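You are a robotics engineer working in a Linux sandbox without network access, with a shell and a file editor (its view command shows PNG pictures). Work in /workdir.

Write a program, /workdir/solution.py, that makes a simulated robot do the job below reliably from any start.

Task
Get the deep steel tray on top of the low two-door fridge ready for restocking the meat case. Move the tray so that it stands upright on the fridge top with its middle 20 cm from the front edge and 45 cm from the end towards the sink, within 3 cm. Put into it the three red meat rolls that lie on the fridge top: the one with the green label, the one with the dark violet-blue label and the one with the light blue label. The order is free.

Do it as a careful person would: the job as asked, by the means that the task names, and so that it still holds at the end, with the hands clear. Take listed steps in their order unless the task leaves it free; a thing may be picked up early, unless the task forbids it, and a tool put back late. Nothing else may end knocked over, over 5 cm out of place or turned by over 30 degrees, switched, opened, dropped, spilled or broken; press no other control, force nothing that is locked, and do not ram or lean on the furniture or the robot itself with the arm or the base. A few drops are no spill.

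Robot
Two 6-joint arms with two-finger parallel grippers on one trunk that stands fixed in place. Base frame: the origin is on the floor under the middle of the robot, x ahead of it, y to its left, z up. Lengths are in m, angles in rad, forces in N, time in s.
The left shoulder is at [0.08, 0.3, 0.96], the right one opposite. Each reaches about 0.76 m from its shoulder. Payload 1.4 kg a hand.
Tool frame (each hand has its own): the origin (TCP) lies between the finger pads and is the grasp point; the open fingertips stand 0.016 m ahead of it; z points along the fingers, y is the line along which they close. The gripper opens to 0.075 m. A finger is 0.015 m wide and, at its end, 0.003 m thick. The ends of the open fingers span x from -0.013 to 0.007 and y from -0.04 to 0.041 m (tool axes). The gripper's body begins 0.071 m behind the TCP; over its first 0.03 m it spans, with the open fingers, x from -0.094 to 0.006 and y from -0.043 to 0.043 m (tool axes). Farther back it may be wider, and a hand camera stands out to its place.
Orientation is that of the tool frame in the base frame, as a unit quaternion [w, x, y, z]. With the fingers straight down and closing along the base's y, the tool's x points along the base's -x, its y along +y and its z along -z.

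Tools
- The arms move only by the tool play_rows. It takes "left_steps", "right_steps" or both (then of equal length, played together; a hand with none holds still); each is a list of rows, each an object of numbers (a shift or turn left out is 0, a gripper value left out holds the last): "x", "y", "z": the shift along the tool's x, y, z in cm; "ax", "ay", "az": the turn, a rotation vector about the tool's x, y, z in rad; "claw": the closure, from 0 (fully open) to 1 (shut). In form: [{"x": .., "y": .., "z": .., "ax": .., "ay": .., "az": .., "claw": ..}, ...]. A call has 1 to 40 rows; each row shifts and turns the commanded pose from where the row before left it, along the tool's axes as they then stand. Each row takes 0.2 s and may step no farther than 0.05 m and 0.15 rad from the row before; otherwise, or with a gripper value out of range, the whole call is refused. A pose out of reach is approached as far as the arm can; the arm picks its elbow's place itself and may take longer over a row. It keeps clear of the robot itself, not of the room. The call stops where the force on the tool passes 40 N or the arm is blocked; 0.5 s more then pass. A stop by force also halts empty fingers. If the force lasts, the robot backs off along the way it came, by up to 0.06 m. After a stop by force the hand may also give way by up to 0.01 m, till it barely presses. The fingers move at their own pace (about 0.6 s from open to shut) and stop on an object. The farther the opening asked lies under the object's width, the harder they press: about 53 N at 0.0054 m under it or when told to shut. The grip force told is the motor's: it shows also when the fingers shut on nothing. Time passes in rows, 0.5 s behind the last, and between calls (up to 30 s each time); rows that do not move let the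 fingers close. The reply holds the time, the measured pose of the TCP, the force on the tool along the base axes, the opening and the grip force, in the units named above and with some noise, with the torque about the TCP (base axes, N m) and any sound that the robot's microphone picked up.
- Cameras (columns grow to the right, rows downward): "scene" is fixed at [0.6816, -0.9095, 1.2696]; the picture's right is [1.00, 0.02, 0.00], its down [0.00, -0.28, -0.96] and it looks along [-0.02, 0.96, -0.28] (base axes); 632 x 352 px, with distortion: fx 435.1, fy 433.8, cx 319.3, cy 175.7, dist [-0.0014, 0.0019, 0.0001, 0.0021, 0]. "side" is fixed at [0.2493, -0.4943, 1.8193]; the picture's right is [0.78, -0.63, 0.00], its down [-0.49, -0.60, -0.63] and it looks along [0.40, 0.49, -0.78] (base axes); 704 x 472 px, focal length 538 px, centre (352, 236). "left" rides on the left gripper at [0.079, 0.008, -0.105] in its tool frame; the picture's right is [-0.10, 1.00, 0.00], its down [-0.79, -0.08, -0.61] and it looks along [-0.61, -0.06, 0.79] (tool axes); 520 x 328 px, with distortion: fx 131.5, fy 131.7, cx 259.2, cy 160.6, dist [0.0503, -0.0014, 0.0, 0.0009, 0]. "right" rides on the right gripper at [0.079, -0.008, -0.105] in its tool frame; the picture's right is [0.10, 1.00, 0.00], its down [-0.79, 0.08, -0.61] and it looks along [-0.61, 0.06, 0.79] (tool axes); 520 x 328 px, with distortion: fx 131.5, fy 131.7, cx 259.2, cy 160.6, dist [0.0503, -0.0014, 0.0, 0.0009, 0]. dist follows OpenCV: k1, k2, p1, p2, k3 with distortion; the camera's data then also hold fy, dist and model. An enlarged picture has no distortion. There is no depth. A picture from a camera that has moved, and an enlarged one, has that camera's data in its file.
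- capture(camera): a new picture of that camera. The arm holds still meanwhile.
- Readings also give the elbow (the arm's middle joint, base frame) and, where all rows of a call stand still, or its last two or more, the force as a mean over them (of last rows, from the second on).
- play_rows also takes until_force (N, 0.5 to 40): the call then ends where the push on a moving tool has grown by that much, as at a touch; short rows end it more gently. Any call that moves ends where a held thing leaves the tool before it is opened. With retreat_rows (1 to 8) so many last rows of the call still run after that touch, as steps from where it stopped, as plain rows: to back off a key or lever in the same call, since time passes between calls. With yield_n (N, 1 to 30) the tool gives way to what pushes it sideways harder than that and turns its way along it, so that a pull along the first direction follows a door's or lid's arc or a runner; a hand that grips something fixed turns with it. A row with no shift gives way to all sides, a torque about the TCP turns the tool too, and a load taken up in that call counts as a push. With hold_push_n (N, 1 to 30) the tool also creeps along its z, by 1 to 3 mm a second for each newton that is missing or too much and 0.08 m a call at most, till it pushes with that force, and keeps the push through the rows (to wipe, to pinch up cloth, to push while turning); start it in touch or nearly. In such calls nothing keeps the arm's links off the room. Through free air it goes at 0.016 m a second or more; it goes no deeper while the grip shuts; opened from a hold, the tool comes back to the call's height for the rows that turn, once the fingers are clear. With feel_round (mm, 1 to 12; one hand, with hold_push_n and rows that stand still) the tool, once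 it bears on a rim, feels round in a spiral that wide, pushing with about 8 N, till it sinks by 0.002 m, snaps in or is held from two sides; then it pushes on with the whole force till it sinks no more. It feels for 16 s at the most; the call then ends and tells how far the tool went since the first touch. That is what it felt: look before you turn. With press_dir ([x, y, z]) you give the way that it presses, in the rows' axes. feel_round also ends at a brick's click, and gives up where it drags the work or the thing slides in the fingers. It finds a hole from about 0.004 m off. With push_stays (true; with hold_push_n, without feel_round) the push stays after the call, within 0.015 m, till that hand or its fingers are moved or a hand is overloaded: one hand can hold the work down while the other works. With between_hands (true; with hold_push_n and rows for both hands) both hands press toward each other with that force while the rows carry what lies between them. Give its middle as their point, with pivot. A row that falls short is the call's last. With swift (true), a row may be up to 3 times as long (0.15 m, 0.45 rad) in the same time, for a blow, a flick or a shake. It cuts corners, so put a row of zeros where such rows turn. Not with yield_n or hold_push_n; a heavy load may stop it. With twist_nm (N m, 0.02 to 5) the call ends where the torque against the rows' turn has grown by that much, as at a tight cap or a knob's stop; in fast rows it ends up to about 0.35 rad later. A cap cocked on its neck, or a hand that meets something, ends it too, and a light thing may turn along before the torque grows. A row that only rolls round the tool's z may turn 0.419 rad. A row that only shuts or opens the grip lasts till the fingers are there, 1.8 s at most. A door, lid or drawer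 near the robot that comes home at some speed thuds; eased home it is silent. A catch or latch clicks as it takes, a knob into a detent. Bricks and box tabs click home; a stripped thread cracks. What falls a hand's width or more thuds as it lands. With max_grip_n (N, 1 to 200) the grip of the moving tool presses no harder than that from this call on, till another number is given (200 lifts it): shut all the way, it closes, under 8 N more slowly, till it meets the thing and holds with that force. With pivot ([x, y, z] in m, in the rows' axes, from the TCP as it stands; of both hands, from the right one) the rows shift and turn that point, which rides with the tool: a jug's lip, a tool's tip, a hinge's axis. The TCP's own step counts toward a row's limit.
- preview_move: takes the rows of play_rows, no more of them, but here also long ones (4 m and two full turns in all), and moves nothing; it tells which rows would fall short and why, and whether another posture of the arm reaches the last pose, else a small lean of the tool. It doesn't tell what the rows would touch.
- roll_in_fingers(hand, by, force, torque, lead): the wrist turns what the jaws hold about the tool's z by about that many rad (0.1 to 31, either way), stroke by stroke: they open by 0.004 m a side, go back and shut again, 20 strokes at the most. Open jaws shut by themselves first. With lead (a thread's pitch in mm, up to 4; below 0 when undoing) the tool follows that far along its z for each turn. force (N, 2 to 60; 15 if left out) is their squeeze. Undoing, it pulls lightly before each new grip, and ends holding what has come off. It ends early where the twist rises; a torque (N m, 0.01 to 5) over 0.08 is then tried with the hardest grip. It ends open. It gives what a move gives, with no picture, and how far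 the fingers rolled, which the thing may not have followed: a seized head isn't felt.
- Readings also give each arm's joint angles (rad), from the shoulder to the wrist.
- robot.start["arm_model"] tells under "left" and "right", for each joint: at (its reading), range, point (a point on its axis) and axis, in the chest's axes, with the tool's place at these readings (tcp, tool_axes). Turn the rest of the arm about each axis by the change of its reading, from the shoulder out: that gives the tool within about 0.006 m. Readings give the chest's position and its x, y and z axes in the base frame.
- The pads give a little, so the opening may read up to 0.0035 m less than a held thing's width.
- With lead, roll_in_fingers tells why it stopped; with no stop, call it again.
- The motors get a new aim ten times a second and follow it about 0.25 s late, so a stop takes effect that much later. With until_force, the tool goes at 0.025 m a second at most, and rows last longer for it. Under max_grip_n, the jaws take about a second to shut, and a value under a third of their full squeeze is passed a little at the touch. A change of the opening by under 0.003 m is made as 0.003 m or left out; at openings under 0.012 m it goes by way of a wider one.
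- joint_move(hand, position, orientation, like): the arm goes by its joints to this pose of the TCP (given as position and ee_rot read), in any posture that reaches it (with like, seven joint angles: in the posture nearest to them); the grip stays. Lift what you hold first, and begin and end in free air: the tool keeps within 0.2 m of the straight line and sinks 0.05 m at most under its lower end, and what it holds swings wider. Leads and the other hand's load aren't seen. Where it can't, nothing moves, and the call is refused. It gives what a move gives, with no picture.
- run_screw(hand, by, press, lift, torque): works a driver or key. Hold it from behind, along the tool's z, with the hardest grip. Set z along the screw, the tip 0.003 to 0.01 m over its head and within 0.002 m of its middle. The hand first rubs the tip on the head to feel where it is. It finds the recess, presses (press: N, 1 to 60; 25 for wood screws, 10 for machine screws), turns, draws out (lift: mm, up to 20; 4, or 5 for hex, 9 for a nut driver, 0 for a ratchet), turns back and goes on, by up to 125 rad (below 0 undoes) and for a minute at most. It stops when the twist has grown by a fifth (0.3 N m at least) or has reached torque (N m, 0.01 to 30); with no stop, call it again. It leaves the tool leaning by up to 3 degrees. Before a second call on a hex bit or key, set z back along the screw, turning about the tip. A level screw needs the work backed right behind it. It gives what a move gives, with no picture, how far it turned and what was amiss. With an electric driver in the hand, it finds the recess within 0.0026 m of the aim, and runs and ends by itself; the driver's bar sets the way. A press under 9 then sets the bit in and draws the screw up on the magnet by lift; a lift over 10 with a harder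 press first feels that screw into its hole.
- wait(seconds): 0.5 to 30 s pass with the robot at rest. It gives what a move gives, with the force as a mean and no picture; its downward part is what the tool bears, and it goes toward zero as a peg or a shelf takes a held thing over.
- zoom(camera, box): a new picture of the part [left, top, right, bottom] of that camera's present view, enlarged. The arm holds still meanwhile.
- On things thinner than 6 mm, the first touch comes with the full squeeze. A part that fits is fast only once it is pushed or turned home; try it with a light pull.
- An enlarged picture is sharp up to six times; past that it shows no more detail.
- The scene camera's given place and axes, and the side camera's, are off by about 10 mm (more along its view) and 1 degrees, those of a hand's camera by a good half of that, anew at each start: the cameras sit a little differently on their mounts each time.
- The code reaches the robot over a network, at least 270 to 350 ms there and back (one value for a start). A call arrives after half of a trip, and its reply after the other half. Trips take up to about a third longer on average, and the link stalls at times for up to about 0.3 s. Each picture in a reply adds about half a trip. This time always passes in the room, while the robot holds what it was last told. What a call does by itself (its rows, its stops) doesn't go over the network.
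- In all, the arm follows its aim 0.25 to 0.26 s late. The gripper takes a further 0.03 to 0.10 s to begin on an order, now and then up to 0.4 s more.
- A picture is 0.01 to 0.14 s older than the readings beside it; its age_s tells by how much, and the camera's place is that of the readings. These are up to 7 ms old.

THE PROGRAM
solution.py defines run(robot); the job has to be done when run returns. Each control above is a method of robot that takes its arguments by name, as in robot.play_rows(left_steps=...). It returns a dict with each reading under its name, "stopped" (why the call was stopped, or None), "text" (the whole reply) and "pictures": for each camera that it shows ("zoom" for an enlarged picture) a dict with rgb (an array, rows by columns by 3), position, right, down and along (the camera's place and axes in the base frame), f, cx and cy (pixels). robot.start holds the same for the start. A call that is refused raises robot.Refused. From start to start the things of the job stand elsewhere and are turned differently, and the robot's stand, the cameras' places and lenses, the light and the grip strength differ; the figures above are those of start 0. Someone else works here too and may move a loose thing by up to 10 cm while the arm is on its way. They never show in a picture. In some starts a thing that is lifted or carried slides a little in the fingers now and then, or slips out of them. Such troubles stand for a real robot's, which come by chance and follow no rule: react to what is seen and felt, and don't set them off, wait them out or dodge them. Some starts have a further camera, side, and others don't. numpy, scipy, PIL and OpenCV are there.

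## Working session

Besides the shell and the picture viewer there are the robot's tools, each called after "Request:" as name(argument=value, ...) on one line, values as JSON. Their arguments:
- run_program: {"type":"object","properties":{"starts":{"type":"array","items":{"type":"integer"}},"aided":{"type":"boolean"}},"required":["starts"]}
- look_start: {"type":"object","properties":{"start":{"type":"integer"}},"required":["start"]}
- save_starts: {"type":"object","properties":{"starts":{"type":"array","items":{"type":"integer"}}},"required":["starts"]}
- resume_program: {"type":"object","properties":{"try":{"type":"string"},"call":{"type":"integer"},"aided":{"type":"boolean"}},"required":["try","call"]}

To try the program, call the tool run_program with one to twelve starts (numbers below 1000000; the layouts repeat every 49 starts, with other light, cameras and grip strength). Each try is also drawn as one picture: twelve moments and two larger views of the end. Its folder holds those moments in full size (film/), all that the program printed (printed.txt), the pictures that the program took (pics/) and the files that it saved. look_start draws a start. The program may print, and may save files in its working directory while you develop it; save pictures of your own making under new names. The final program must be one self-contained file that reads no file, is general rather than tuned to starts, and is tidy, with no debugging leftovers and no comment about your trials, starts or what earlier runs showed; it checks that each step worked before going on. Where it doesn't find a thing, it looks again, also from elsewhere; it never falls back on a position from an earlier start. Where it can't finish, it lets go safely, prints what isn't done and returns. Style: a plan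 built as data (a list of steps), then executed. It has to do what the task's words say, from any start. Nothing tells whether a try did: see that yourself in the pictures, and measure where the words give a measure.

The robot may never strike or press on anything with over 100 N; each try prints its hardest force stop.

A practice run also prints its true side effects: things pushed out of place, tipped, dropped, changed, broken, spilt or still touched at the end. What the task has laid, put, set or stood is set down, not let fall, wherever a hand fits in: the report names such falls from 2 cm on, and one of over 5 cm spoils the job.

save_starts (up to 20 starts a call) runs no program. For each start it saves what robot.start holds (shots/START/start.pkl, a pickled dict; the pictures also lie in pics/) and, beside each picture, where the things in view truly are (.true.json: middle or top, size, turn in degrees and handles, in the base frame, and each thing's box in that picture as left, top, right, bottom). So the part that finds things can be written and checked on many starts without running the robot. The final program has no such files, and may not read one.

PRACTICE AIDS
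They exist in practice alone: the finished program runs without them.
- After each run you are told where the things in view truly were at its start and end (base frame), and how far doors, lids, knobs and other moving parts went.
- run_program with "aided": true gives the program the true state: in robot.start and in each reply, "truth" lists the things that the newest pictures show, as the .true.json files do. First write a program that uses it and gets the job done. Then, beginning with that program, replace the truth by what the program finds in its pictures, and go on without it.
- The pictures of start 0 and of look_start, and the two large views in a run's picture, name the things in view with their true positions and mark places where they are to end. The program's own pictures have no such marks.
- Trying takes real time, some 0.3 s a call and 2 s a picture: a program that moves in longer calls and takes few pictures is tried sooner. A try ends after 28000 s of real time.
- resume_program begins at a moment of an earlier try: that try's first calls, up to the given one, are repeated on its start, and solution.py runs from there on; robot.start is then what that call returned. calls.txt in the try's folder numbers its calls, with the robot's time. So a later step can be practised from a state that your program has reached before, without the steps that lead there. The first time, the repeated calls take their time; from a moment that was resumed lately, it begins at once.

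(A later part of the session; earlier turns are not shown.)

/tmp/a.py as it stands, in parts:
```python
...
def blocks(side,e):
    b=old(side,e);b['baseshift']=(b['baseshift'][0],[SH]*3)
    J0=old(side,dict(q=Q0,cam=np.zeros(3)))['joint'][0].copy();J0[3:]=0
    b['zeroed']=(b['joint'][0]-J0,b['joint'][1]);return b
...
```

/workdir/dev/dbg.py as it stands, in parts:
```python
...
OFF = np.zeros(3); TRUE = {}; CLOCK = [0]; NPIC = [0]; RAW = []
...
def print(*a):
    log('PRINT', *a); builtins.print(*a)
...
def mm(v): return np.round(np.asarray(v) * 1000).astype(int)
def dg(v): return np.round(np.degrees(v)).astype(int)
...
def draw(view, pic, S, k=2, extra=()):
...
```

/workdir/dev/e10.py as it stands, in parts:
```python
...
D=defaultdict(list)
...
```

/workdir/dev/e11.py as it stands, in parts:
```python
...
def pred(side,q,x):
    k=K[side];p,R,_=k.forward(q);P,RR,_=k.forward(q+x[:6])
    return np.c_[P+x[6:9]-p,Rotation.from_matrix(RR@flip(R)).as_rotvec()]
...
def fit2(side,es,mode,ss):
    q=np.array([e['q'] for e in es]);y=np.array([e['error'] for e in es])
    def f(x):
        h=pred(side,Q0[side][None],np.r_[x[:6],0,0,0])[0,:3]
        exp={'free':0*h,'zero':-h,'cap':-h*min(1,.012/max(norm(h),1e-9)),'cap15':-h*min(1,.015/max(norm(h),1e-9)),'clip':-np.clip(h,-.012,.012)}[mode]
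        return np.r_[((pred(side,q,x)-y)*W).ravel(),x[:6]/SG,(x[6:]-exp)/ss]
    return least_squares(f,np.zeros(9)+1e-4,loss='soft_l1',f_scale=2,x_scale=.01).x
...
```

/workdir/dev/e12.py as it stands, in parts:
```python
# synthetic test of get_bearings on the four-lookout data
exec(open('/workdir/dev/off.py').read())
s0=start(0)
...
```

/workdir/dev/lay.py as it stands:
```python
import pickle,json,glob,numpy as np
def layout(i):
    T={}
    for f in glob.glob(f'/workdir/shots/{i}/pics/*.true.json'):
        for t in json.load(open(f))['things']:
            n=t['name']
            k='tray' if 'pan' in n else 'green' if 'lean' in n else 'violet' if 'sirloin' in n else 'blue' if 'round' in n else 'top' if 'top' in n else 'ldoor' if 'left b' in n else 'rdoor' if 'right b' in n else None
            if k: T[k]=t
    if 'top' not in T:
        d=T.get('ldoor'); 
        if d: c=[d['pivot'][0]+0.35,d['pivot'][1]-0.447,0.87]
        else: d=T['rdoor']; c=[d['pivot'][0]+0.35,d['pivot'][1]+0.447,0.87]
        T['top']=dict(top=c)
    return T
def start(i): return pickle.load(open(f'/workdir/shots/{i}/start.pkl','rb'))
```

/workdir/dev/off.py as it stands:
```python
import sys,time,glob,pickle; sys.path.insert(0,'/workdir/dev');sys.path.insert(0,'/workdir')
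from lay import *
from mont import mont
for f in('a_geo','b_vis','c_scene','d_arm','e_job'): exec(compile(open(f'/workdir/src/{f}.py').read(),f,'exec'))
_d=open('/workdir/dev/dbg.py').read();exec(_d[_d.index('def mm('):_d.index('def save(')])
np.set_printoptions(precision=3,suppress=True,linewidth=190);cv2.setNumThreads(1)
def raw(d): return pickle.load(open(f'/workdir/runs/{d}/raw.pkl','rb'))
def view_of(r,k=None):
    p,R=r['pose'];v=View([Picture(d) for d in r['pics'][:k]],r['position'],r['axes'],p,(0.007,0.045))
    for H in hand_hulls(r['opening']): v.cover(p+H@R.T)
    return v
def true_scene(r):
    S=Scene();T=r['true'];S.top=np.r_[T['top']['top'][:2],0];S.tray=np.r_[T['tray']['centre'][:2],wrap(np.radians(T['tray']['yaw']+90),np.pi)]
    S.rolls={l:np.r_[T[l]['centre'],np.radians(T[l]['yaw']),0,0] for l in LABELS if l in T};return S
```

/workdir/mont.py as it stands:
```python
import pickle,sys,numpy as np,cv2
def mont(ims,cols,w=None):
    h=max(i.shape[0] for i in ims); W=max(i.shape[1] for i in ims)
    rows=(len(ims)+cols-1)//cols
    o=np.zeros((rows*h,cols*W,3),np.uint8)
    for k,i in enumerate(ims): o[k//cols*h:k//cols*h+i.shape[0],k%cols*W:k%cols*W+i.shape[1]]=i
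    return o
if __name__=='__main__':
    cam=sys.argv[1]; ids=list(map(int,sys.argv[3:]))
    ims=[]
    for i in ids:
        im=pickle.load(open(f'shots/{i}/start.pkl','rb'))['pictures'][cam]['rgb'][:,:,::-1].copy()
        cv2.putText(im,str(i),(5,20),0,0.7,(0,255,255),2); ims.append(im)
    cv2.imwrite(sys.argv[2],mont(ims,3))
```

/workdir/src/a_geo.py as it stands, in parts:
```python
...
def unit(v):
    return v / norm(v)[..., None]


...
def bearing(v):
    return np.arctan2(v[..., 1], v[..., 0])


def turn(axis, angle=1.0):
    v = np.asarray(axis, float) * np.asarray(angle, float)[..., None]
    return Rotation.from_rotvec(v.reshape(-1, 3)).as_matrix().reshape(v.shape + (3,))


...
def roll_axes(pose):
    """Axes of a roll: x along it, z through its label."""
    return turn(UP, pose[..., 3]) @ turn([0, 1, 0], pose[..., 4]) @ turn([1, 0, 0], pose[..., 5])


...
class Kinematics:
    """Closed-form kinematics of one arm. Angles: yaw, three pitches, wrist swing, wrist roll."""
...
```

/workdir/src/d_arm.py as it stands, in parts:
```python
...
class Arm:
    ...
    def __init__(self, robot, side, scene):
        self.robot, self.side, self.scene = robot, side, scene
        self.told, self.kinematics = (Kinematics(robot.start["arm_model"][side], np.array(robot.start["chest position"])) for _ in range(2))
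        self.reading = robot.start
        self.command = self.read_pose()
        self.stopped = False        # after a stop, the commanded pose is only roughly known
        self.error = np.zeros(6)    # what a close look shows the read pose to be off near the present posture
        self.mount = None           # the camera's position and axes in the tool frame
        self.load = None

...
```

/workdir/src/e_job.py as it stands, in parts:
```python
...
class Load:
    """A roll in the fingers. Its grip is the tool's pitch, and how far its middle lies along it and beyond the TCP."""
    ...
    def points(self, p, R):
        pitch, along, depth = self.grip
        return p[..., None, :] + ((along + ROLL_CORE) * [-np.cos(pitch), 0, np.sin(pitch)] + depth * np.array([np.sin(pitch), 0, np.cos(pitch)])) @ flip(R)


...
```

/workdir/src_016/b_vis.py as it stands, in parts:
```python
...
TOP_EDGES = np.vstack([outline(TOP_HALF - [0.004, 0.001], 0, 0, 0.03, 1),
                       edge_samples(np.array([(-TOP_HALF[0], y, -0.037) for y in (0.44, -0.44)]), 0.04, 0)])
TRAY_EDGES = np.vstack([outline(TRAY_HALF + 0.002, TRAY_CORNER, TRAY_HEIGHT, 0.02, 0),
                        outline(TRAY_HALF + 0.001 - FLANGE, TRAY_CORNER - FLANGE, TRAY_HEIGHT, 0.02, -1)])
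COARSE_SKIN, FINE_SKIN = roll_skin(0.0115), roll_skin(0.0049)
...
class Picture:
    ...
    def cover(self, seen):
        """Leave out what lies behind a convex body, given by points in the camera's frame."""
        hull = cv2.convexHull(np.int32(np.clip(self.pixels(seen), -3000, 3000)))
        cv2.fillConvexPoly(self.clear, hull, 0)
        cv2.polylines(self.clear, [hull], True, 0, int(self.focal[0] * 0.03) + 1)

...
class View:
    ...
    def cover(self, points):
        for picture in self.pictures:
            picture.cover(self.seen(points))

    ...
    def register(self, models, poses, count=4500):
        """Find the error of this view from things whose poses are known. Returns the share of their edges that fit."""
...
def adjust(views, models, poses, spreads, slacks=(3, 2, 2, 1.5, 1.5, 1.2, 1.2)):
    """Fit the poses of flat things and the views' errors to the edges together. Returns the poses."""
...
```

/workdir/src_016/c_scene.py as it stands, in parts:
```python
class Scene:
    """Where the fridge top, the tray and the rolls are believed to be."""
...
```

```bash
cd /workdir && cut -c1-220 runs/017_start24/log.txt; echo; cut -c1-220 runs/017_start11/log.txt
```

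```text
   11   grip left 0.0 24.8
   23   grip right 0.0 25.9
   82 BEARINGS True left [0.1 0.4 0.9 0.5 0.2 2.6][ 4 -4 -1] right [ 0.1  0.9  1.6  7.9  1.7 -1. ][ 8 -4 -2] top e[-2 -1]-0.2
   82    shares ['0.64', '0.58', '0.61', '0.79', '0.57', '0.60', '0.65', '0.65']
   97 SURVEY d01 #9  tray[527 270]0e[2 0]0 g[ 601 -224]-102,s17,q0.44e[4 1 2]-1 v[ 426 -114]134,s10,q0.41e[3 0 1]-1 l[ 821 -230]112,s8,q0.41e[ 4 -1 -2]-2
   97 MOVE TRAY [487 301]
  109   tray d02 #10  tray[527 269]0e[2 0]0 0.61
  116   down left [-3.721, -0.825, -0.417, -0.072, 0.124, 1.0] miss [ 0 -2  1] 0 cmd [ 1  2 -4]
  118   grip left 0.0168 51.5
  118   tray d03 #11  tray[528 269]0e[ 3 -1]0 0.55
  124   slide [-41  32   0] [-44  35   0] [-1 -4 -1]
  127   open left [357 400 965] [ 1 -1  0] 0.075
  135 SURVEY d04 #13  tray[483 302]-2e[3 1]-1 g[ 601 -224]-102,s18,q0.43e[4 1 1]-1 v[ 426 -113]134,s11,q0.41e[3 0 0]-1 l[ 821 -229]114,s8,q0.40e[ 4 -1 -1]0
  135 TAKE left violet-blue IntoTray
  150   roll d05 #14  v[ 424 -115]135,s2,q0.51e[ 1 -1  0]0 arm [3 1 4] [1 0 0]
  158   down left [0.487, -0.005, 0.0, 0.209, 0.007, 0.022, -0.094, 0.0, -0.299, -0.48] miss [ 0 -1  1] 0 cmd [ 3  2 -5]
  161   grip left 0.0628 45.5
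  170   load #15 e[ 2  0 -4] 1 foot [-43  42] 0.0628
  170   tray d06 #16  tray[483 300]-2e[ 3 -1]-1 0.54
  179   down left [0.022, -0.094, 0.0, -0.298, -0.479] miss [-1 -1 12] 2 cmd [ 7 -4 12]
  182   open left [506 203 903] [-1  0  0] 0.0748
  195 SURVEY d07 #18  tray[482 303]-2e[2 0]0 g[ 600 -224]-103,s15,q0.44e[3 1 1]-2 v[510 208]164,s30,q0.37e[ 9  3 -6]1 l[ 821 -229]114,s5,q0.41e[ 4  0 -1]0
  195 TAKE right green BesideTray
  217   roll d08 #19  g[ 592 -232]-98,s7,q0.51e[-5 -7  0]3 arm [-10  -2   9] [1 0 0]
  225   down right [0.491, -0.0, 0.0, 2.032, -0.215, -0.0, 0.0, 0.742, -0.001] miss [1 1 2] 0 cmd [ 5  1 -3]
  228   grip right 0.0619 45.7
  235   load #20 e[-30  -2  -3] 1 foot [-39  39] 0.0619
  239   down right [0.0, -0.0, 0.742, -0.001] miss [-2 -3  8] 1 cmd [13 11 17]
  243   open right [448   0 897] [-2 -1  1] 0.0748
  257 SURVEY d09 #22  tray[482 302]-2e[2 0]0 g[487   0]-138,s-26,q0.44e[ 3  4 -1]1 v[508 208]164,s29,q0.37e[ 7  3 -4]1 l[ 823 -228]117,s3,q0.39e[ 5  1 -1]3
  257 TAKE left green IntoTray
  273   roll d10 #23  g[488  -2]-141,s0,q0.57e[4 1 0]-2 arm [-2  9  3] [ 0  0 -1]
  281   down left [0.234, 0.0, -0.0, 0.254, -0.247, -0.0, 0.094, 0.0, -0.097, 0.237] miss [-1  1  3] 0 cmd [ 6  0 -6]
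  283   grip left 0.0619 46.9
  292   load #24 e[ 1  0 -1] 0 foot [-45  46] 0.0619
  292   tray d11 #25  tray[479 298]-2e[-1 -4]0 0.58
  301   down left [-0.0, 0.094, 0.0, -0.09, 0.236] miss [-1 -1 10] 2 cmd [ 6  7 10]
  305   open left [481 392 902] [ 0 -3  0] 0.0748
  317 SURVEY d12 #27  tray[483 303]-2e[2 1]0 g[488 382]175,s-72,q0.40e[ 6  2 -1]0 v[509 208]165,s27,q0.37e[ 8  3 -3]2 l[ 819 -230]113,s7,q0.41e[ 2 -1  0]-1
  317 STROKE? light blue
  343   roll d13 #28  l[ 823 -229]115,s8,q0.66e[6 0 0]1 arm [-2 -4  4] [0 0 0]
  350   down right [0.0, 0.482, 2.02, -0.09, -1.293] miss [2 1 4] 2 cmd [ -3   1 -16]
  374 SURVEY d14 #30  tray[482 303]-2e[2 1]0 g[488 382]175,s-75,q0.40e[6 3 0]0 v[508 208]164,s28,q0.38e[ 6  3 -3]1 l[ 794 -241]115,s-55,q0.54e[ 3 -1  1]1
  374 TAKE right light blue NoneType
  392   roll d15 #31  l[ 793 -227]113,s-41,q0.51e[ 2 13  0]-1 arm [-2 -2 10] [ 0  0 -1]
  396   roll d16 #32  l[ 799 -229]112,s-50,q0.55e[ 8 11  0]-2 arm [-1 -1 11] [0 0 0]
  396 PRINT While putting the roll with the light blue label into the tray: the right hand finds no way down
  407 SURVEY d17 #34  tray[482 302]-2e[2 0]0 g[486 381]176,s-75,q0.40e[4 1 1]1 v[506 207]164,s31,q0.38e[ 5  2 -2]1 l[ 794 -240]116,s-60,q0.54e[3 0 0]2
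  407 TAKE right light blue NoneType
  424   roll d18 #35  l[ 790 -236]113,s-45,q0.53e[-1  4  0]-1 arm [-5 -8 12] [-2  1  0]
  428   roll d19 #36  l[ 801 -237]113,s-47,q0.54e[9 3 0]-1 arm [ 1 -5 13] [-2  1  0]
  435   down right [0.579, 0.062, 0.012, -0.205, 0.8] miss [ 3  0 10] 1 cmd [ -2  -3 -17]
  438   grip right 0.0622 44.2
  442   slide [-99 -16   0] [-98 -16   0] [ 0 -2  0]
  444   open right [ 672 -194  904] [5 2 3] 0.075
  455 SURVEY d20 #38  tray[482 303]-2e[2 0]0 g[487 381]176,s-74,q0.40e[5 2 0]1 v[508 207]164,s31,q0.39e[ 7  2 -4]1 l[ 725 -255]115,s-50,q0.56e[ 4 -1  0]1
  455 TAKE right light blue BesideTray
  470   roll d21 #39  l[ 724 -254]115,s-41,q0.64e[3 0 0]1 arm [-3 -4 15] [-2  0  1]
  478   down right [0.767, -0.0, 0.005, -2.4, 0.563, 0.0, 0.0, 0.761, 0.001] miss [2 6 8] 1 cmd [ -4 -12 -22]
  481   grip right 0.0619 46.1
  491   load #40 e[-32   2  -2] -1 foot [-41  42] 0.0619
  497   down right [0.0, 0.0, 0.761, 0.001] miss [-4 -4 -2] 0 cmd [15 16 27]
  501   open right [450   3 903] [ 0 -1  1] 0.075
  515 SURVEY d22 #42  tray[483 303]-2e[3 0]0 g[487 380]175,s-68,q0.39e[ 5  1 -1]0 v[508 207]164,s31,q0.37e[ 7  2 -3]1 l[493   0]-137,s-18,q0.53e[4 2 0]-1
  515 TAKE left light blue IntoTray
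  530   roll d23 #43  l[490  -1]-138,s1,q0.67e[2 0 0]-2 arm [-1  8  2] [ 0  0 -1]
  538   down left [0.278, -0.0, 0.0, 1.859, -0.24, 0.004, -0.008, 0.0, -0.026, -0.029] miss [1 1 5] 1 cmd [ 4  2 -8]
  541   grip left 0.0613 46.7
  549   load #44 e[0 1 0] 0 foot [-46  46] 0.0613
  549   tray d24 #45  tray[481 299]-2e[ 1 -3]0 0.57
  558   down left [0.004, -0.008, 0.0, -0.026, -0.029] miss [-2 -1 10] 1 cmd [7 2 9]
  562   open left [483 289 904] [ 0 -1  0] 0.075
  574 SURVEY d25 #47  tray[482 303]-2e[2 1]0 g[487 380]175,s-72,q0.40e[4 1 1]0 v[506 207]162,s32,q0.38e[ 5  2 -2]-1 l[493 299]177,s-18,q0.63e[ 6  2 -2]-2
  574 MOVE TRAY [546 130]
  588   tray d26 #48  tray[483 299]-2e[ 2 -3]0 0.65
  595   down left [1.892, 0.727, -1.229, 0.247, 0.038, 1.0] miss [-1  0  1] 0 cmd [-1  1  0]
  597   grip left 0.0178 51.0
  597   tray d27 #49  tray[482 299]-2e[ 1 -3]0 0.64
  606   slide [  65 -169    0] [  62 -168   -2] [2 3 0]
  608   open left [487 289 964] [-1 -1  1] 0.0748
  620 SURVEY d28 #51  tray[542 138]-2e[2 1]0 g[547 217]178,s-9,q0.27e[5 3 1]3 v[566  43]166,s10,q0.38e[ 6  2 -2]3 l[551 133]178,s-12,q0.59e[3 0 1]0
  620 PRINT The tray is at its place with the three rolls in it.
  620 cpu 122

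   11   grip left 0.0 24.4
   23   grip right 0.0 32.1
   82 BEARINGS True left [ 0.6  0.2  0.9 -2.1 -1.5  1.5][-5 -3 -4] right [ 0.5 -0.3 -0.1 -0.8 -1.8 -0.2][ 1  1 -2] top e[ 1 -1]-0.1
   82    shares ['0.66', '0.64', '0.65', '0.70', '0.59', '0.61', '0.69', '0.65']
   96 SURVEY d01 #9  tray[694 187]0e[ 1 -1]0 g[ 575 -296]56,s11,q0.45e[ 1 -2  1]0 v[529 -67]180,s13,q0.43e[ 3 -1  1]0 l[ 832 -186]-62,s22,q0.45e[2 1 1]0
   96 MOVE TRAY [489 300]
  117   tray d02 #10  tray[695 186]-1e[ 1 -2]-1 0.59
  124   down left [2.393, -0.575, 2.207, -0.037, -0.346, 1.0] miss [-1  0  1] 0 cmd [ 2 -2 -7]
  126   grip left 0.0167 55.8
  126   tray d03 #11  tray[692 185]0e[-2 -3]0 0.56
  135   slide [-203  115    0] [-203  116    1] [ 0 -3 -1]
  137   open left [366 371 963] [ 0 -2 -4] 0.0751
  154 SURVEY d04 #13  tray[494 298]-2e[2 0]0 g[ 575 -296]56,s12,q0.43e[ 1 -2  0]0 v[529 -67]180,s13,q0.43e[ 3 -1  0]0 l[ 833 -185]-62,s23,q0.43e[2 2 2]0
  154 TAKE left violet-blue IntoTray
  173   roll d05 #14  v[517 -65]-179,s16,q0.57e[-8  1  0]1 arm [-1  3  7] [ 0 -1  1]
  181   down left [0.32, 0.0, 0.008, -0.316, -0.581, 0.0, 0.098, 0.0, -0.044, 0.228] miss [ 1 -1  2] 1 cmd [ 1 -2 -5]
  184   grip left 0.0619 44.6
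  193   load #15 e[-3  1 -5] 0 foot [-45  45] 0.0615
  193   tray d06 #16  tray[494 295]-2e[ 2 -3]0 0.64
  201   down left [0.0, 0.099, 0.0, -0.048, 0.228] miss [-3 -2  7] 2 cmd [10  5 12]
  206   open left [495 390 906] [ 0 -2 -1] 0.0748
  218 SURVEY d07 #18  tray[494 299]-2e[2 1]0 g[ 576 -296]57,s10,q0.44e[ 1 -2  0]1 v[509 395]179,s-46,q0.46e[ 7  4 -2]0 l[ 832 -186]-63,s19,q0.43e[2 1 1]-1
  218 TAKE right green BesideTray
  239   roll d08 #19  g[ 575 -292]56,s13,q0.46e[1 2 0]0 arm [-5 -1 -2] [-1  0 -1]
  247   down right [0.513, 0.0, -0.0, 0.234, -0.061, 0.0, 0.0, 0.753, -0.001] miss [0 1 1] 1 cmd [-2  2 -8]
  250   grip right 0.0626 44.9
  258   load #20 e[6 4 5] 1 foot [-35  35] 0.0626
  262   down right [0.0, -0.0, 0.753, -0.001] miss [-2 -1  6] 1 cmd [11 10 16]
  267   open right [455   5 904] [0 0 0] 0.0748
  280 SURVEY d09 #22  tray[494 298]-2e[3 0]0 g[449   3]43,s15,q0.44e[2 1 0]0 v[508 392]178,s-40,q0.45e[5 1 0]-1 l[ 834 -186]-63,s17,q0.42e[3 1 0]-1
  280 TAKE left green IntoTray
  296   roll d10 #23  g[452  -1]43,s9,q0.58e[ 5 -3  0]0 arm [ 7  4 13] [ 1 -1 -1]
  304   down left [0.256, 0.0, 0.004, 0.575, -0.186, -0.003, -0.096, 0.0, 0.034, -0.279] miss [-2  1 -5] 1 cmd [ 2  2 -4]
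  307   grip left 0.0615 45.8
  315   load #24 e[ -4  -4 -18] 1 foot [-36  35] 0.0615
  315   tray d11 #25  tray[488 297]-3e[-3 -1]-1 0.56
  323   down left [-0.003, -0.096, 0.0, 0.04, -0.279] miss [-2  1 11] 2 cmd [ 7 -4  9]
  328    ! left hand out of reach, approached as far as the arm can: row 1 (row 1: the arm can't take that pose from this posture; short by 0.0 m and 0.052 rad)
  328 PRINT While putting the roll with the green label into the tray: the left arm was stopped: out of reach
  341 SURVEY d12 #27  tray[494 298]-2e[2 0]0 g[484 205]0,s6,q0.42e[ 4  0 -5]-1 v[509 393]178,s-40,q0.46e[ 6  2 -2]-1 l[ 833 -186]-62,s23,q0.43e[2 1 1]0
  341 STROKE? light blue
  359   roll d13 #28  l[ 834 -188]-63,s15,q0.55e[ 4 -1  0]-1 arm [-2  2 -1] [0 1 1]
  366   down right [-0.037, 0.36, -1.691, -0.113, 1.35] miss [0 0 5] 1 cmd [ -1  -2 -21]
  381 SURVEY d14 #30  tray[494 298]-2e[2 0]0 g[484 205]0,s3,q0.41e[ 4  0 -3]-1 v[509 393]178,s-41,q0.46e[ 6  2 -1]-1 l[ 808 -200]-64,s54,q0.52e[2 0 0]-2
  381 STROKE? light blue
  406   roll d15 #31  l[ 805 -199]-62,s55,q0.63e[0 2 0]0 arm [ 0 -2 -2] [ 0  0 -1]
  412   down right [-0.0, 0.492, 2.01, -0.055, -1.281] miss [2 1 5] 1 cmd [ -2   0 -18]
  436 SURVEY d16 #33  tray[494 298]-2e[2 0]0 g[485 205]0,s11,q0.40e[ 6  1 -7]-1 v[509 393]178,s-40,q0.46e[7 2 0]-1 l[ 784 -211]-63,s118,q0.37e[4 2 1]0
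  436 TAKE right light blue NoneType
  453   roll d17 #34  l[ 785 -213]-63,s113,q0.50e[ 4 -1  0]0 arm [-3  4 -3] [0 1 0]
  461   down right [0.891, 0.062, 0.012, -1.665, 0.8] miss [0 2 2] 0 cmd [ 2 -4 -9]
  464   grip right 0.0619 43.2
  468   slide [-98 -20   0] [-99 -21  -1] [ 0 -1  0]
  471   open right [ 654 -185  911] [ 0 -1  0] 0.0748
  550 SURVEY d18 #40  tray[494 299]-2e[3 1]0 g[482 204]1,s8,q0.49e[ 3 -1 -2]0 v[507 391]177,s-38,q0.45e[5 0 1]-2 l[ 686 -236]-65,s118,q0.36e[4 0 2]-1
  550 TAKE right light blue BesideTray
  570   roll d19 #41  l[ 687 -242]-65,s115,q0.45e[ 4 -6  0]-1 arm [-2 -1 -1] [ 0  1 -1]
  579   down right [0.777, 0.0, 0.0, -0.433, 0.439, -0.0, -0.0, 0.745, 0.001] miss [1 0 0] 0 cmd [ 1 -3 -8]
  581   grip right 0.0629 44.7
  591   load #42 e[6 4 3] 1 foot [-39  40] 0.0629
  596   down right [0.0, -0.0, 0.745, 0.001] miss [-1 -2  2] 1 cmd [16 13 18]
  601   open right [458   6 903] [ 1 -1  0] 0.0748
  614 SURVEY d20 #44  tray[494 298]-2e[2 0]0 g[482 204]1,s1,q0.42e[ 2 -1 -3]0 v[509 393]178,s-41,q0.46e[ 6  3 -1]-1 l[454   3]41,s92,q0.40e[2 1 1]-1
  614 TAKE left light blue IntoTray
  629   roll d21 #45  l[455  -2]42,s87,q0.50e[ 3 -4  0]0 arm [ 8  5 10] [ 1  0 -1]
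  638   down left [0.321, 0.0, 0.006, 1.753, -0.199, -0.002, -0.017, 0.0, -0.048, 0.026] miss [-1  1 -3] 0 cmd [ 1  1 -4]
  640   grip left 0.0615 44.5
  648   load #46 e[ -7   1 -14] 0 foot [-33  32] 0.0615
  648   tray d22 #47  tray[491 297]-1e[ 0 -1]1 0.55
  655   down left [-0.002, -0.017, 0.0, -0.048, 0.026] miss [-2  0  9] 1 cmd [10 -1 10]
  660   open left [486 281 902] [-6  0 -4] 0.0745
  672 SURVEY d23 #49  tray[494 299]-2e[2 1]0 g[484 206]1,s3,q0.42e[ 4  1 -4]0 v[508 393]178,s-41,q0.47e[ 6  2 -1]-1 l[493 274]-4,s112,q0.36e[ 1 -1  0]-1
  672 MOVE TRAY [549  79]
  686   tray d24 #50  tray[494 297]-2e[ 3 -1]0 0.64
  692   down left [2.068, 0.511, 0.813, 0.357, -0.027, 1.0] miss [ 0 -1  1] 1 cmd [ 0 -1 -3]
  694   grip left 0.017 56.0
  694   tray d25 #51  tray[494 298]-2e[2 0]0 0.62
  703   slide [  55 -218    0] [  54 -217    0] [2 1 2]
  706   open left [510 235 965] [0 3 0] 0.0745
  718 SURVEY d26 #53  tray[549  86]-1e[2 0]0 g[540  -9]2,s12,q0.48e[ 3 -1 -2]0 v[562 179]179,s-44,q0.39e[5 1 0]0 l[551  63]-1,s115,q0.27e[3 1 1]1
  718 PRINT The tray is at its place with the three rolls in it.
  718 cpu 130
```

```bash
cd /workdir && export OMP_NUM_THREADS=1 OPENBLAS_NUM_THREADS=1; grep -h -A4 "TAKE right.*Beside" runs/01[345]_start24/log.txt | cut -c1-200; cat > dev/e13.py <<'E'
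__name__='x'
exec(open('/workdir/dev/e11.py').read().split("for mode,ss in")[0])
for key in [('24','right'),('33','left'),('0','right')]:
    es=D[key];x=fit2(key[1],es,'free',.008);print(key,np.degrees(x[:6]).round(1),mm(x[6:]))
    for e in es:
        b=blocks(key[1],e);r=e['error']-pred(key[1],e['q'][None],x)[0];J=b['joint'][0]
        print('   ',e['d'][:3],e['k'],str(e['l'])[:4],dg(e['q']),'pitch',dg(e['q'][1:4].sum()),mm(e['error'][:3]),dg(e['error'][3:]),'res',mm(r[:3]),dg(r[3:]),'wrist rot',np.degrees(np.linalg.lstsq(J[3:,3:],e['error'][3:],rcond=None)[0]).round(1))
E
python3 dev/e13.py; grep -h " load " runs/017_*/log.txt | cut -c1-100
```

```text
  343 TAKE right green BesideTray
  356   roll d28 #40  g[ 636 -208]-109,s13e[37 16  0]-8 arm [ -2   5 -25] [ 4  3 -8]
  364   down right [0.399, 0.0, 0.0, 2.398, -0.382, 0.0, -0.0, 0.66, -0.001] miss [ 0 -1 -2] 0 cmd [ 8  1 -3]
  367   grip right 0.063 27.3
  374   load #41 e[11 28 15] 0 foot [-44  44] 0.0626
--
  125 TAKE right green BesideTray
  147   roll d08 #11  g[ 640 -230]-100,s48,q0.59e[41 -6  0]1 arm [ -1 -12 -21] [-1  0 -1]
  151   roll d09 #12  g[ 627 -223]-97,s2,q0.58e[28  1  0]4 arm [-11  -6 -22] [1 3 4]
  158   down right [0.539, 0.0, 0.0, 1.004, -0.363, 0.0, 0.0, 0.768, 0.0] miss [1 1 0] 0 cmd [ 4 -1 -5]
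  161   grip right 0.0622 51.1
('24', 'right') [-0.6  0.1  2.3  8.5  2.  -1.1] [10 -2  1]
    013 40 gree [  9  45  30  78  11 -73] pitch 153 [-29  -9 -23] [ 0 11  2] res [ 0 -1  0] [0 0 1] wrist rot [10.9  2.1 -0.8]
    015 11 gree [  4  46  30  84  20 -74] pitch 159 [-31  -7 -18] [ 1 11  1] res [ 0 -3  0] [0 0 0] wrist rot [10.8  2.5 -0.6]
    015 12 gree [  3  48  25  77  27 -77] pitch 151 [-31  -1 -26] [ 2 11  2] res [-2  2 -1] [1 0 1] wrist rot [10.8  3.1 -0.6]
    015 21 ligh [  5  58  43   1  15 -94] pitch 103 [ -9  -7 -60] [ 1  2 -1] res [-3 -3 -7] [ 2 -9 -2] wrist rot [ 1.2 -0.3  1.1]
    015 22 ligh [  8  59  35   6  15 -91] pitch 100 [  0  -5 -55] [-3 12  1] res [ 2  0 -2] [-2  1 -1] wrist rot [12.5  0.4 -2. ]
    015 25 ligh [ 4 59 43  2 -6 93] pitch 104 [ -8  -3 -54] [-2 12  1] res [0 2 0] [-1  1 -1] wrist rot [11.5  0.5 -1. ]
    015 29 ligh [  9  61  37  -1  15 -89] pitch 97 [ -7  -9 -53] [1 0 1] res [-6 -4  1] [  4 -10  -1] wrist rot [-0.5  1.1  1.4]
    015 39 ligh [  9  64  33   3 -11 105] pitch 100 [ -3  -6 -52] [-2 13  0] res [-1  0  4] [ 0  2 -1] wrist rot [12.8  0.3 -0.1]
    015 64 ligh [ 10  61  37   2 -12  92] pitch 100 [ -5  -8 -52] [ 2 12  4] res [-2 -2  3] [4 1 3] wrist rot [12.5  4.9  3.5]
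    016 1 None [-26 -15  31  96  11 -71] pitch 111 [ 17  14 -44] [3 9 2] res [17  8 -3] [-2  0  1] wrist rot [ 9.9  1.8 -2.1]
    016 3 None [  71  -37   91   95  -48 -110] pitch 148 [  1 -19 -26] [-10   6   2] res [-2 -1  1] [1 1 1] wrist rot [11.2  3.1 -0.2]
    016 5 None [-39  32  29  95  59 110] pitch 156 [  6  10 -13] [7 7 1] res [10  4  0] [-1  0  0] wrist rot [10.2  1.6 -0.9]
    016 7 None [-56 -27  96  95  60 111] pitch 164 [ 3 15 -9] [9 4 1] res [3 2 1] [-1  1  0] wrist rot [10.3  1.3 -0.7]
('33', 'left') [ 0.7  0.2  0.4  3.4 -1.8 -1.9] [12  5  2]
    013 6 viol [-45  47  30  80   3  47] pitch 156 [ 2 17 -4] [1 5 2] res [2 0 3] [0 1 0] wrist rot [ 4.5 -1.9 -2.7]
    013 12 gree [-60  59  18  64   7 105] pitch 141 [  7  19 -13] [4 2 1] res [-2  1  2] [ 2 -2  0] wrist rot [ 5.   0.5 -0.5]
    013 19 gree [-36  38  41  92 -16  98] pitch 171 [-1 15 -1] [1 5 2] res [ 1 -1  3] [0 0 0] wrist rot [ 4.1 -1.8 -2.9]
    015 6 viol [-46  46  29  80   4  47] pitch 156 [ 1 15 -8] [1 5 1] res [ 1 -2 -1] [0 0 0] wrist rot [ 4.5 -1.7 -2.3]
    015 11 gree [-54  60  15  66 -10 107] pitch 140 [  3  19 -14] [3 1 2] res [-4  2  0] [ 1 -3  1] wrist rot [ 3.2  1.7 -1.1]
    015 12 gree [-57  57  24  53  -5 109] pitch 134 [  9  21 -17] [1 4 2] res [ 1  4 -1] [-1 -1  1] wrist rot [ 2.3 -0.5 -3.7]
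    015 21 ligh [-39  40  37  92  14 -80] pitch 169 [ 1 13 -6] [0 4 2] res [ 1 -2 -2] [-1  0 -1] wrist rot [ 3.4 -2.2 -2.3]
    016 0 None [ 25 -15  31  96 -10  71] pitch 112 [  9   3 -14] [-5  3 -1] res [0 2 1] [-1  0  0] wrist rot [ 4.5 -1.9 -3.2]
    016 2 None [  59  -27   99   95  -60 -111] pitch 167 [11  0  2] [-7  1  1] res [ 3 -2  0] [-1  0  0] wrist rot [ 2.7 -2.4 -4.1]
    016 4 None [  39   30   32   93  -60 -112] pitch 156 [ 2  6 -3] [-6  2  2] res [-4  0 -3] [-1 -1  1] wrist rot [ 0.7 -2.4 -5.9]
    016 6 None [-65 -30  87  96  52 110] pitch 153 [ 10  11 -10] [1 3 1] res [ 2 -1 -1] [0 0 0] wrist rot [ 4.5 -1.8 -3. ]
('0', 'right') [-0.4  0.1 -0.6 -2.8  1.   1. ] [-12  -1  -1]
    013 11 gree [ 11  45  32  88 -25  62] pitch 165 [0 2 3] [ 2 -4 -1] res [-3  0  0] [0 0 0] wrist rot [-3.3  0.8  1.5]
    013 20 ligh [11 54 37 30 -6 36] pitch 122 [-4 -1 10] [ 2 -3  1] res [-2 -1 -2] [0 0 1] wrist rot [-3.3  1.2  0.8]
    016 1 None [-26 -16  32  95  10 -72] pitch 112 [-10  -2  10] [ 0 -4  0] res [-2 -2 -1] [ 0 -1  0] wrist rot [-3.9  0.7  1.6]
    016 3 None [  71  -37   90   95  -49 -111] pitch 149 [-7  6  6] [5 0 0] res [4 1 2] [0 0 0] wrist rot [-3.6  1.   1. ]
    016 5 None [-39  32  30  96  60 111] pitch 157 [-10  -6   6] [-1 -3 -1] res [-1  0 -1] [0 0 0] wrist rot [-4.3  0.9  2.1]
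    016 7 None [-56 -26  96  95  60 111] pitch 164 [-5 -6  8] [-1 -2 -1] res [3 0 1] [0 0 0] wrist rot [-4.4  0.9  2.2]
  193   load #15 e[-3  1 -5] 0 foot [-45  45] 0.0615
  258   load #20 e[6 4 5] 1 foot [-35  35] 0.0626
  315   load #24 e[ -4  -4 -18] 1 foot [-36  35] 0.0615
  591   load #42 e[6 4 3] 1 foot [-39  40] 0.0629
  648   load #46 e[ -7   1 -14] 0 foot [-33  32] 0.0615
  185   load #15 e[ 4 -3 -1] -1 foot [-40  40] 0.0614
  250   load #20 e[-5 -8  5] -1 foot [-40  39] 0.0614
  306   load #24 e[-1  7 -4] 3 foot [-53  53] 0.0614
  422   load #32 e[ 4  0 -2] 0 foot [-37  38] 0.0615
  480   load #36 e[ 0  8 -6] 1 foot [-43  43] 0.0617
  170   load #15 e[ 2  0 -4] 1 foot [-43  42] 0.0628
  235   load #20 e[-30  -2  -3] 1 foot [-39  39] 0.0619
  292   load #24 e[ 1  0 -1] 0 foot [-45  46] 0.0619
  491   load #40 e[-32   2  -2] -1 foot [-41  42] 0.0619
  549   load #44 e[0 1 0] 0 foot [-46  46] 0.0613
  184   load #15 e[ 7  5 -4] 2 foot [-46  46] 0.062
  248   load #20 e[ -6  -1 -10] 0 foot [-32  32] 0.0624
  306   load #24 e[ 7  3 -8] 1 foot [-34  35] 0.0617
  476   load #36 e[-5 -1 -6] -2 foot [-42  42] 0.0626
  537   load #40 e[ 4  5 -5] 0 foot [-45  44] 0.0616
```

```bash
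cd /workdir && ls runs/017_start11 | head -50 | tr '\n' ' '; awk '$0 ~ / 3[12][0-9]\./' runs/017_start11/calls.txt | cut -c1-300 | head -30; grep -n "out of reach" -r runs/*/log.txt | cut -c1-250
```

```text
calls.txt d01_survey.jpg d02_tray.jpg d03_tray.jpg d04_survey.jpg d05_roll.jpg d06_tray.jpg d07_survey.jpg d08_roll.jpg d09_survey.jpg d10_roll.jpg d11_tray.jpg d12_survey.jpg d13_roll.jpg d14_survey.jpg d15_roll.jpg d16_survey.jpg d17_roll.jpg d18_survey.jpg d19_roll.jpg d20_survey.jpg d21_roll.jpg d22_tray.jpg d23_survey.jpg d24_tray.jpg d25_tray.jpg d26_survey.jpg film film.png log.txt pics printed.txt raw.pkl solution.py 133 314.0 s play_rows
134 315.0 s play_rows
135 315.3 s capture
136 315.8 s capture
137 316.3 s zoom
138 318.7 s play_rows
139 320.9 s play_rows
140 323.1 s play_rows
141 324.7 s play_rows
142 325.8 s play_rows
143 327.8 s play_rows
144 329.6 s play_rows
runs/009_start14/log.txt:1:   ! left hand out of reach, approached as far as the arm can: row 5 (row 5: joint 4 at its end (1 is at the shoulder); short by 0.007 m and 0.0 rad)
runs/010_start0/log.txt:4:   ! right hand out of reach, approached as far as the arm can: row 8 (row 8: joint 4 at its end (1 is at the shoulder); short by 0.011 m and 0.052 rad)
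runs/010_start0/log.txt:7:   ! right hand out of reach, approached as far as the arm can: row 5 (row 5: joint 4 at its end (1 is at the shoulder); short by 0.013 m and 0.07 rad)
runs/010_start0/log.txt:12:   ! right hand out of reach, approached as far as the arm can: row 2 (row 2: the arm can't take that pose from this posture; short by 0.007 m and 0.017 rad)
runs/010_start0/log.txt:13:   ! right hand out of reach, approached as far as the arm can: row 12 (row 12: the arm is stretched; short by 0.009 m and 0.017 rad)
runs/011_start44/log.txt:1:   ! left hand out of reach, approached as far as the arm can: row 5 (row 5: joint 4 at its end (1 is at the shoulder); short by 0.014 m and 0.0 rad)
runs/012_start33/log.txt:88:  433    ! left hand out of reach, approached as far as the arm can: row 1 (row 1: joint 4 at its end (1 is at the shoulder); short by 0.005 m and 0.0 rad)
runs/012_start33/log.txt:124:    raise Trouble(f"the {self.side} arm was stopped: {self.reading['stopped'] or 'out of reach'}")
runs/012_start33/log.txt:125:<run_path>.Trouble: the left arm was stopped: out of reach
runs/013_start0/log.txt:44:  273    ! right hand out of reach, approached as far as the arm can: row 1 (row 1: the arm can't take that pose from this posture; short by 0.0 m and 0.052 rad)
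runs/013_start0/log.txt:45:  273 PRINT While putting the roll with the light blue label into the tray: the right arm was stopped: out of reach
runs/013_start0/log.txt:55:  332    ! left hand out of reach, approached as far as the arm can: row 14 (row 14: joint 4 at its end (1 is at the shoulder); short by 0.017 m and 0.052 rad)
runs/013_start0/log.txt:56:  332 PRINT While putting the roll with the light blue label into the tray: the left arm was stopped: out of reach
runs/013_start0/log.txt:66:  393    ! left hand out of reach, approached as far as the arm can: row 14 (row 14: joint 4 at its end (1 is at the shoulder); short by 0.009 m and 0.017 rad)
runs/013_start0/log.txt:67:  393 PRINT While putting the roll with the light blue label into the tray: the left arm was stopped: out of reach
runs/013_start33/log.txt:40:  248    ! left hand out of reach, approached as far as the arm can: row 25 (row 25: joint 4 at its end (1 is at the shoulder); short by 0.011 m and 0.087 rad)
runs/013_start33/log.txt:41:  248 PRINT While putting the roll with the green label into the tray: the left arm was stopped: out of reach
runs/013_start33/log.txt:46:  275    ! left hand out of reach, approached as far as the arm can: row 13 (row 13: joint 4 at its end (1 is at the shoulder); short by 0.038 m and 0.14 rad)
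runs/013_start33/log.txt:73:    raise Trouble(f"the {self.side} arm was stopped: {self.reading['stopped'] or 'out of reach'}")
runs/013_start33/log.txt:74:<run_path>.Trouble: the left arm was stopped: out of reach
runs/013_start5/log.txt:136:  774    ! left hand out of reach, approached as far as the arm can: row 1 (row 1: the arm can't take that pose from this posture; short by 0.0 m and 0.052 rad)
runs/013_start5/log.txt:137:  774 PRINT While setting the tray at its place: the left arm was stopped: out of reach
runs/013_start5/log.txt:154:  858    ! left hand out of reach, approached as far as the arm can: row 1 (row 1: the arm can't take that pose from this posture; short by 0.0 m and 0.052 rad)
runs/013_start5/log.txt:155:  858 PRINT While setting the tray at its place: the left arm was stopped: out of reach
runs/013_start5/log.txt:188: 1030    ! left hand out of reach, approached as far as the arm can: row 1 (row 1: the arm can't take that pose from this posture; short by 0.0 m and 0.052 rad)
runs/013_start5/log.txt:189: 1030 PRINT While setting the tray at its place: the left arm was stopped: out of reach
runs/015_start5/log.txt:68:  472    ! left hand out of reach, approached as far as the arm can: row 1 (row 1: the arm can't take that pose from this posture; short by 0.0 m and 0.052 rad)
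runs/015_start5/log.txt:69:  472 PRINT While setting the tray at its place: the left arm was stopped: out of reach
runs/017_start11/log.txt:38:  328    ! left hand out of reach, approached as far as the arm can: row 1 (row 1: the arm can't take that pose from this posture; short by 0.0 m and 0.052 rad)
runs/017_start11/log.txt:39:  328 PRINT While putting the roll with the green label into the tray: the left arm was stopped: out of reach
```

```bash
cd /workdir && export OMP_NUM_THREADS=1 OPENBLAS_NUM_THREADS=1; cat > dev/e14.py <<'E'
exec(open('/workdir/dev/off.py').read())
s0=start(0);K={s:Kinematics(s0['arm_model'][s],np.array(s0['chest position'])) for s in('left','right')}
ims=[]
for d in sys.argv[1:]:
  R=raw(d);OFF=np.r_[(R[9]['scene'][0]-true_scene(R[0]).top)[:2],0]
  for k,r in enumerate(R):
    if not r['load']: continue
    S=Scene();S.top,S.tray,S.rolls=r['scene'];L=Load(*r['load']);p,RR=r['pose'];v=view_of(r);v.pivot=p-RR@K['left'].tool;v.spread=np.repeat([.007,.04],3)
    c=L.points(p,RR);pose=np.r_[c[1],bearing(c[2]-c[0]),-np.arcsin(unit(c[2]-c[0])[2]),0];v.cover(COARSE_SKIN.points@roll_axes(pose).T*1.1+c[1])
    e0=c[1]-OFF-r['true'][L.label]['centre'];out=[]
    for rep in range(2):
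        v.error=np.zeros(6);sh=v.register([TOP_EDGES,TRAY_EDGES],[S.top,S.tray]);adjust([v],[TOP_EDGES,TRAY_EDGES],[S.top,S.tray],[[1e-4]*3]*2)
        c2=v.pivot+v.error[:3]+turn(v.error[3:])@(c[1]-v.pivot);out+=[mm(c2-OFF-r['true'][L.label]['centre']),round(sh,2)]
    print(d,k,r['side'],'raw',mm(e0),'after',*out,dg(v.error[3:]),flush=True);S.rolls={}
    ims.append(draw(v,v.pictures[0],S,1))
cv2.imwrite('/tmp/e14.png',mont(ims[:12],3))
E
python3 dev/e14.py 017_start24 017_start11 017_start14 017_start42
```

```text
017_start24 15 left raw [ 2  0 -4] after [ 9 -2 -3] 0.39 [ 9  1 -2] 0.38 [ 0  0 -1]
017_start24 20 right raw [-30  -2  -3] after [-9  2  0] 0.68 [-9  2  0] 0.66 [ 2 -1  0]
017_start24 24 left raw [ 1  0 -1] after [-19   4   7] 0.55 [-20   6   5] 0.57 [-1  1  0]
017_start24 40 right raw [-32   2  -2] after [-10  18  -6] 0.7 [-10  18  -6] 0.71 [ 6 -1 -1]
017_start24 44 left raw [0 1 0] after [5 5 4] 0.74 [5 5 4] 0.77 [ 0  0 -1]
017_start11 15 left raw [-3  1 -5] after [ 5 -1  5] 0.57 [ 5 -1  5] 0.56 [ 0  0 -1]
017_start11 20 right raw [6 4 5] after [ 5 -4  3] 0.46 [ 5 -4  3] 0.47 [-2  1 -1]
017_start11 24 left raw [ -4  -4 -18] after [ 6 -3 -9] 0.53 [ 6 -3 -9] 0.58 [ 0  0 -1]
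017_start11 42 right raw [6 4 3] after [ 10   1 -10] 0.67 [19  2 -8] 0.64 [ 1  0 -3]
017_start11 46 left raw [ -7   1 -14] after [ 2  0 -4] 0.67 [ 2  0 -4] 0.66 [ 0  0 -1]
017_start14 15 left raw [ 4 -3 -1] after [10  2  2] 0.46 [10 -1  1] 0.44 [ 0 -2  0]
017_start14 20 right raw [-5 -8  5] after [-6 -6  3] 0.56 [-6 -6  3] 0.55 [1 0 0]
017_start14 24 left raw [-1  7 -4] after [5 2 2] 0.61 [-3  1  2] 0.59 [ 0 -1 -1]
017_start14 32 right raw [ 4  0 -2] after [ 3 -4 -3] 0.66 [ 3 -4 -3] 0.66 [-1  0  0]
017_start14 36 left raw [ 0  8 -6] after [ 6  2 -1] 0.65 [ 6  2 -1] 0.65 [ 0 -1 -1]
017_start42 15 left raw [ 7  5 -4] after [-19   2   0] 0.49 [ 6 -1 -2] 0.59 [-1  1 -1]
017_start42 20 right raw [ -6  -1 -10] after [ 3 -7 -1] 0.59 [ 3 -7 -1] 0.59 [-1  1  0]
017_start42 24 left raw [ 7  3 -8] after [ 9 -3 -4] 0.53 [ 9 -3 -4] 0.54 [ 0  0 -1]
017_start42 36 right raw [-5 -1 -6] after [ 7 -1 -2] 0.74 [ 7 -1 -2] 0.72 [0 0 0]
017_start42 40 left raw [ 4  5 -5] after [ 2  0 -1] 0.56 [-15 -11 -15] 0.49 [-2  1 -1]
```

View /tmp/e14.png

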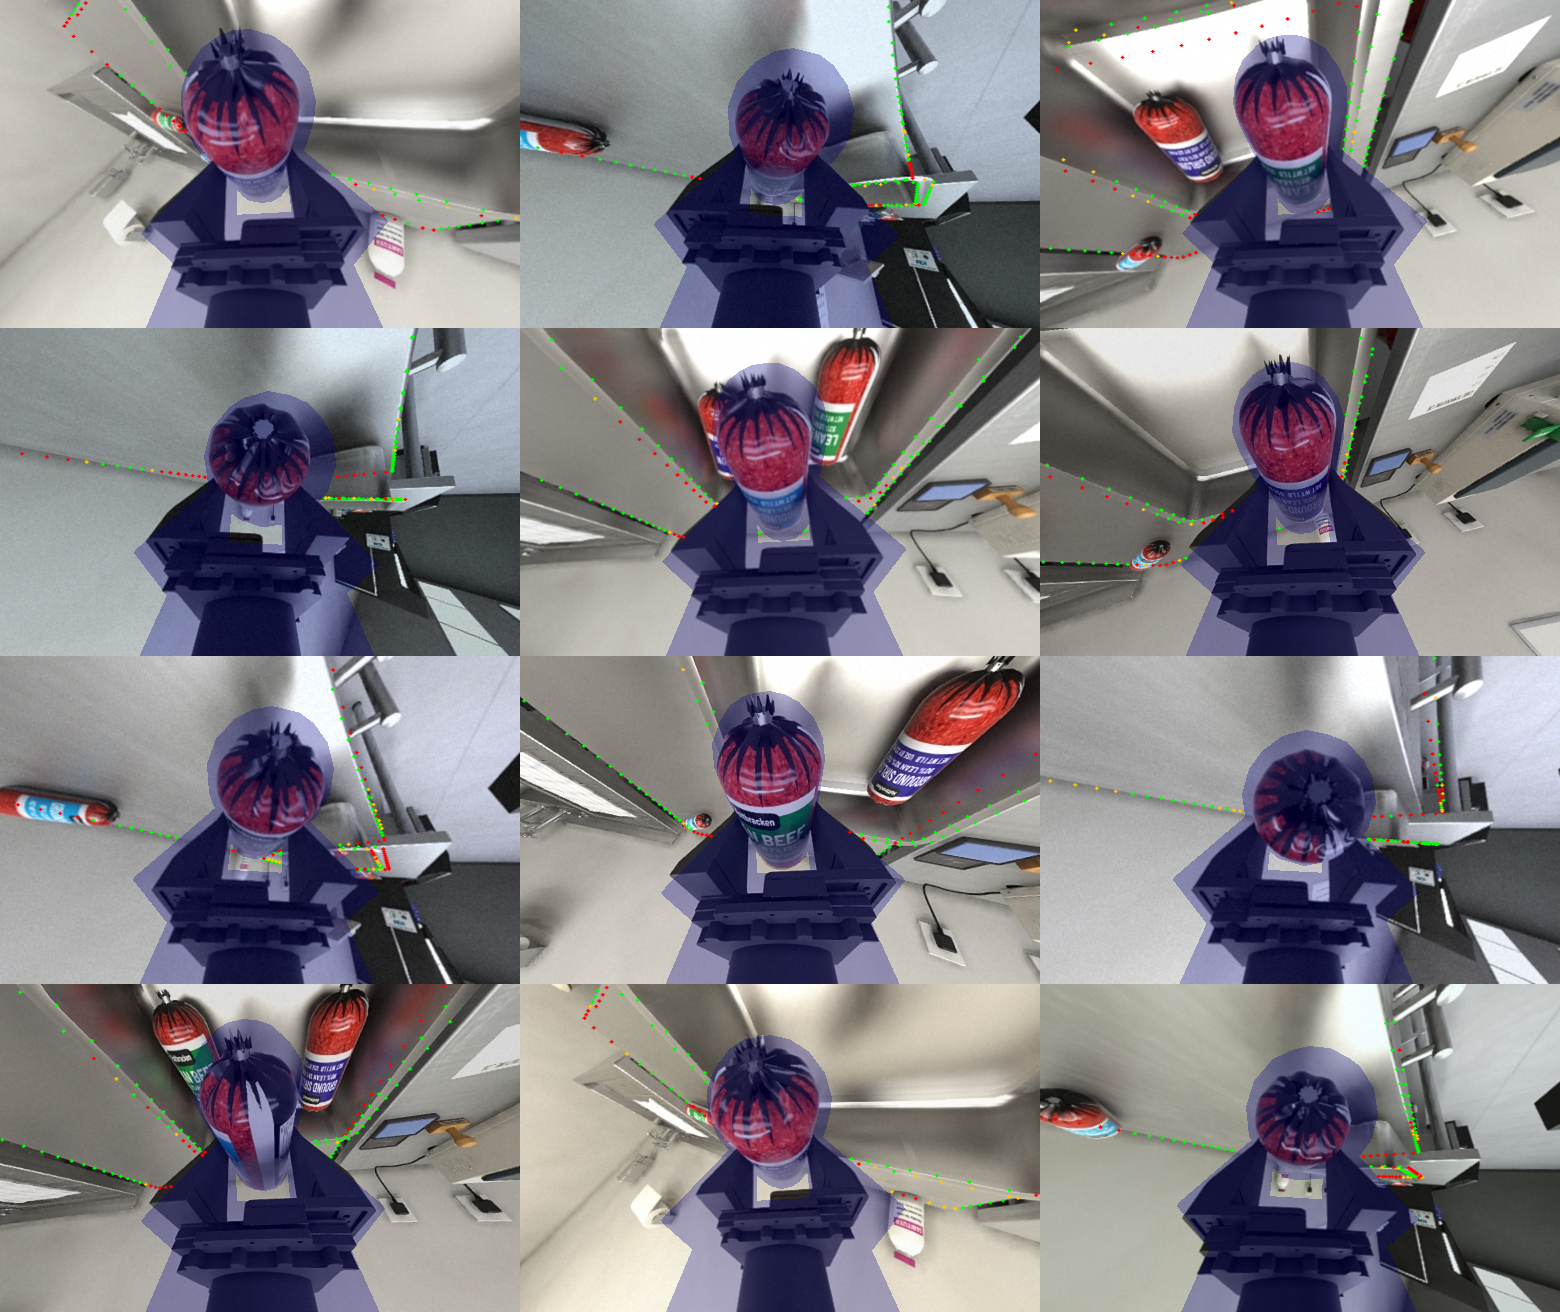

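```bash
cd /workdir && export OMP_NUM_THREADS=1 OPENBLAS_NUM_THREADS=1; cat > dev/e15.py <<'E'
exec(open('/workdir/dev/off.py').read())
ims=[]
for d in sys.argv[1:]:
  R=raw(d);OFF=np.r_[(R[9]['scene'][0]-true_scene(R[0]).top)[:2],0]
  for k,r in enumerate(R):
    if not r['load'] or r['side']!='left' or len(R[k+1]['pics'])<2 or R[k+1]['side']!='right': continue
    S=Scene();S.top,S.tray,S.rolls=r['scene'];L=Load(*r['load']);p,RR=r['pose'];v=view_of(R[k+1]);v.spread=np.repeat([.006,.025],3)
    w=view_of(next(x for x in R[k::-1] if x['side']=='right' and len(x['pics'])>1));w.spread=v.spread;w.register([TOP_EDGES,TRAY_EDGES],[S.top,S.tray]);adjust([w],[TOP_EDGES,TRAY_EDGES],[S.top,S.tray],[[1e-4]*3]*2);v.error=w.error
    c=L.points(p,RR);pose=np.r_[c[1],bearing(c[2]-c[0]),0,0];S.rolls={}
    ims.append(draw(v,v.pictures[1],S,1,[pose]))
cv2.imwrite('/tmp/e15.png',mont(ims[:12],3))
E
python3 dev/e15.py 017_start24 017_start11 017_start14 017_start42
```

```text
(no output)
```

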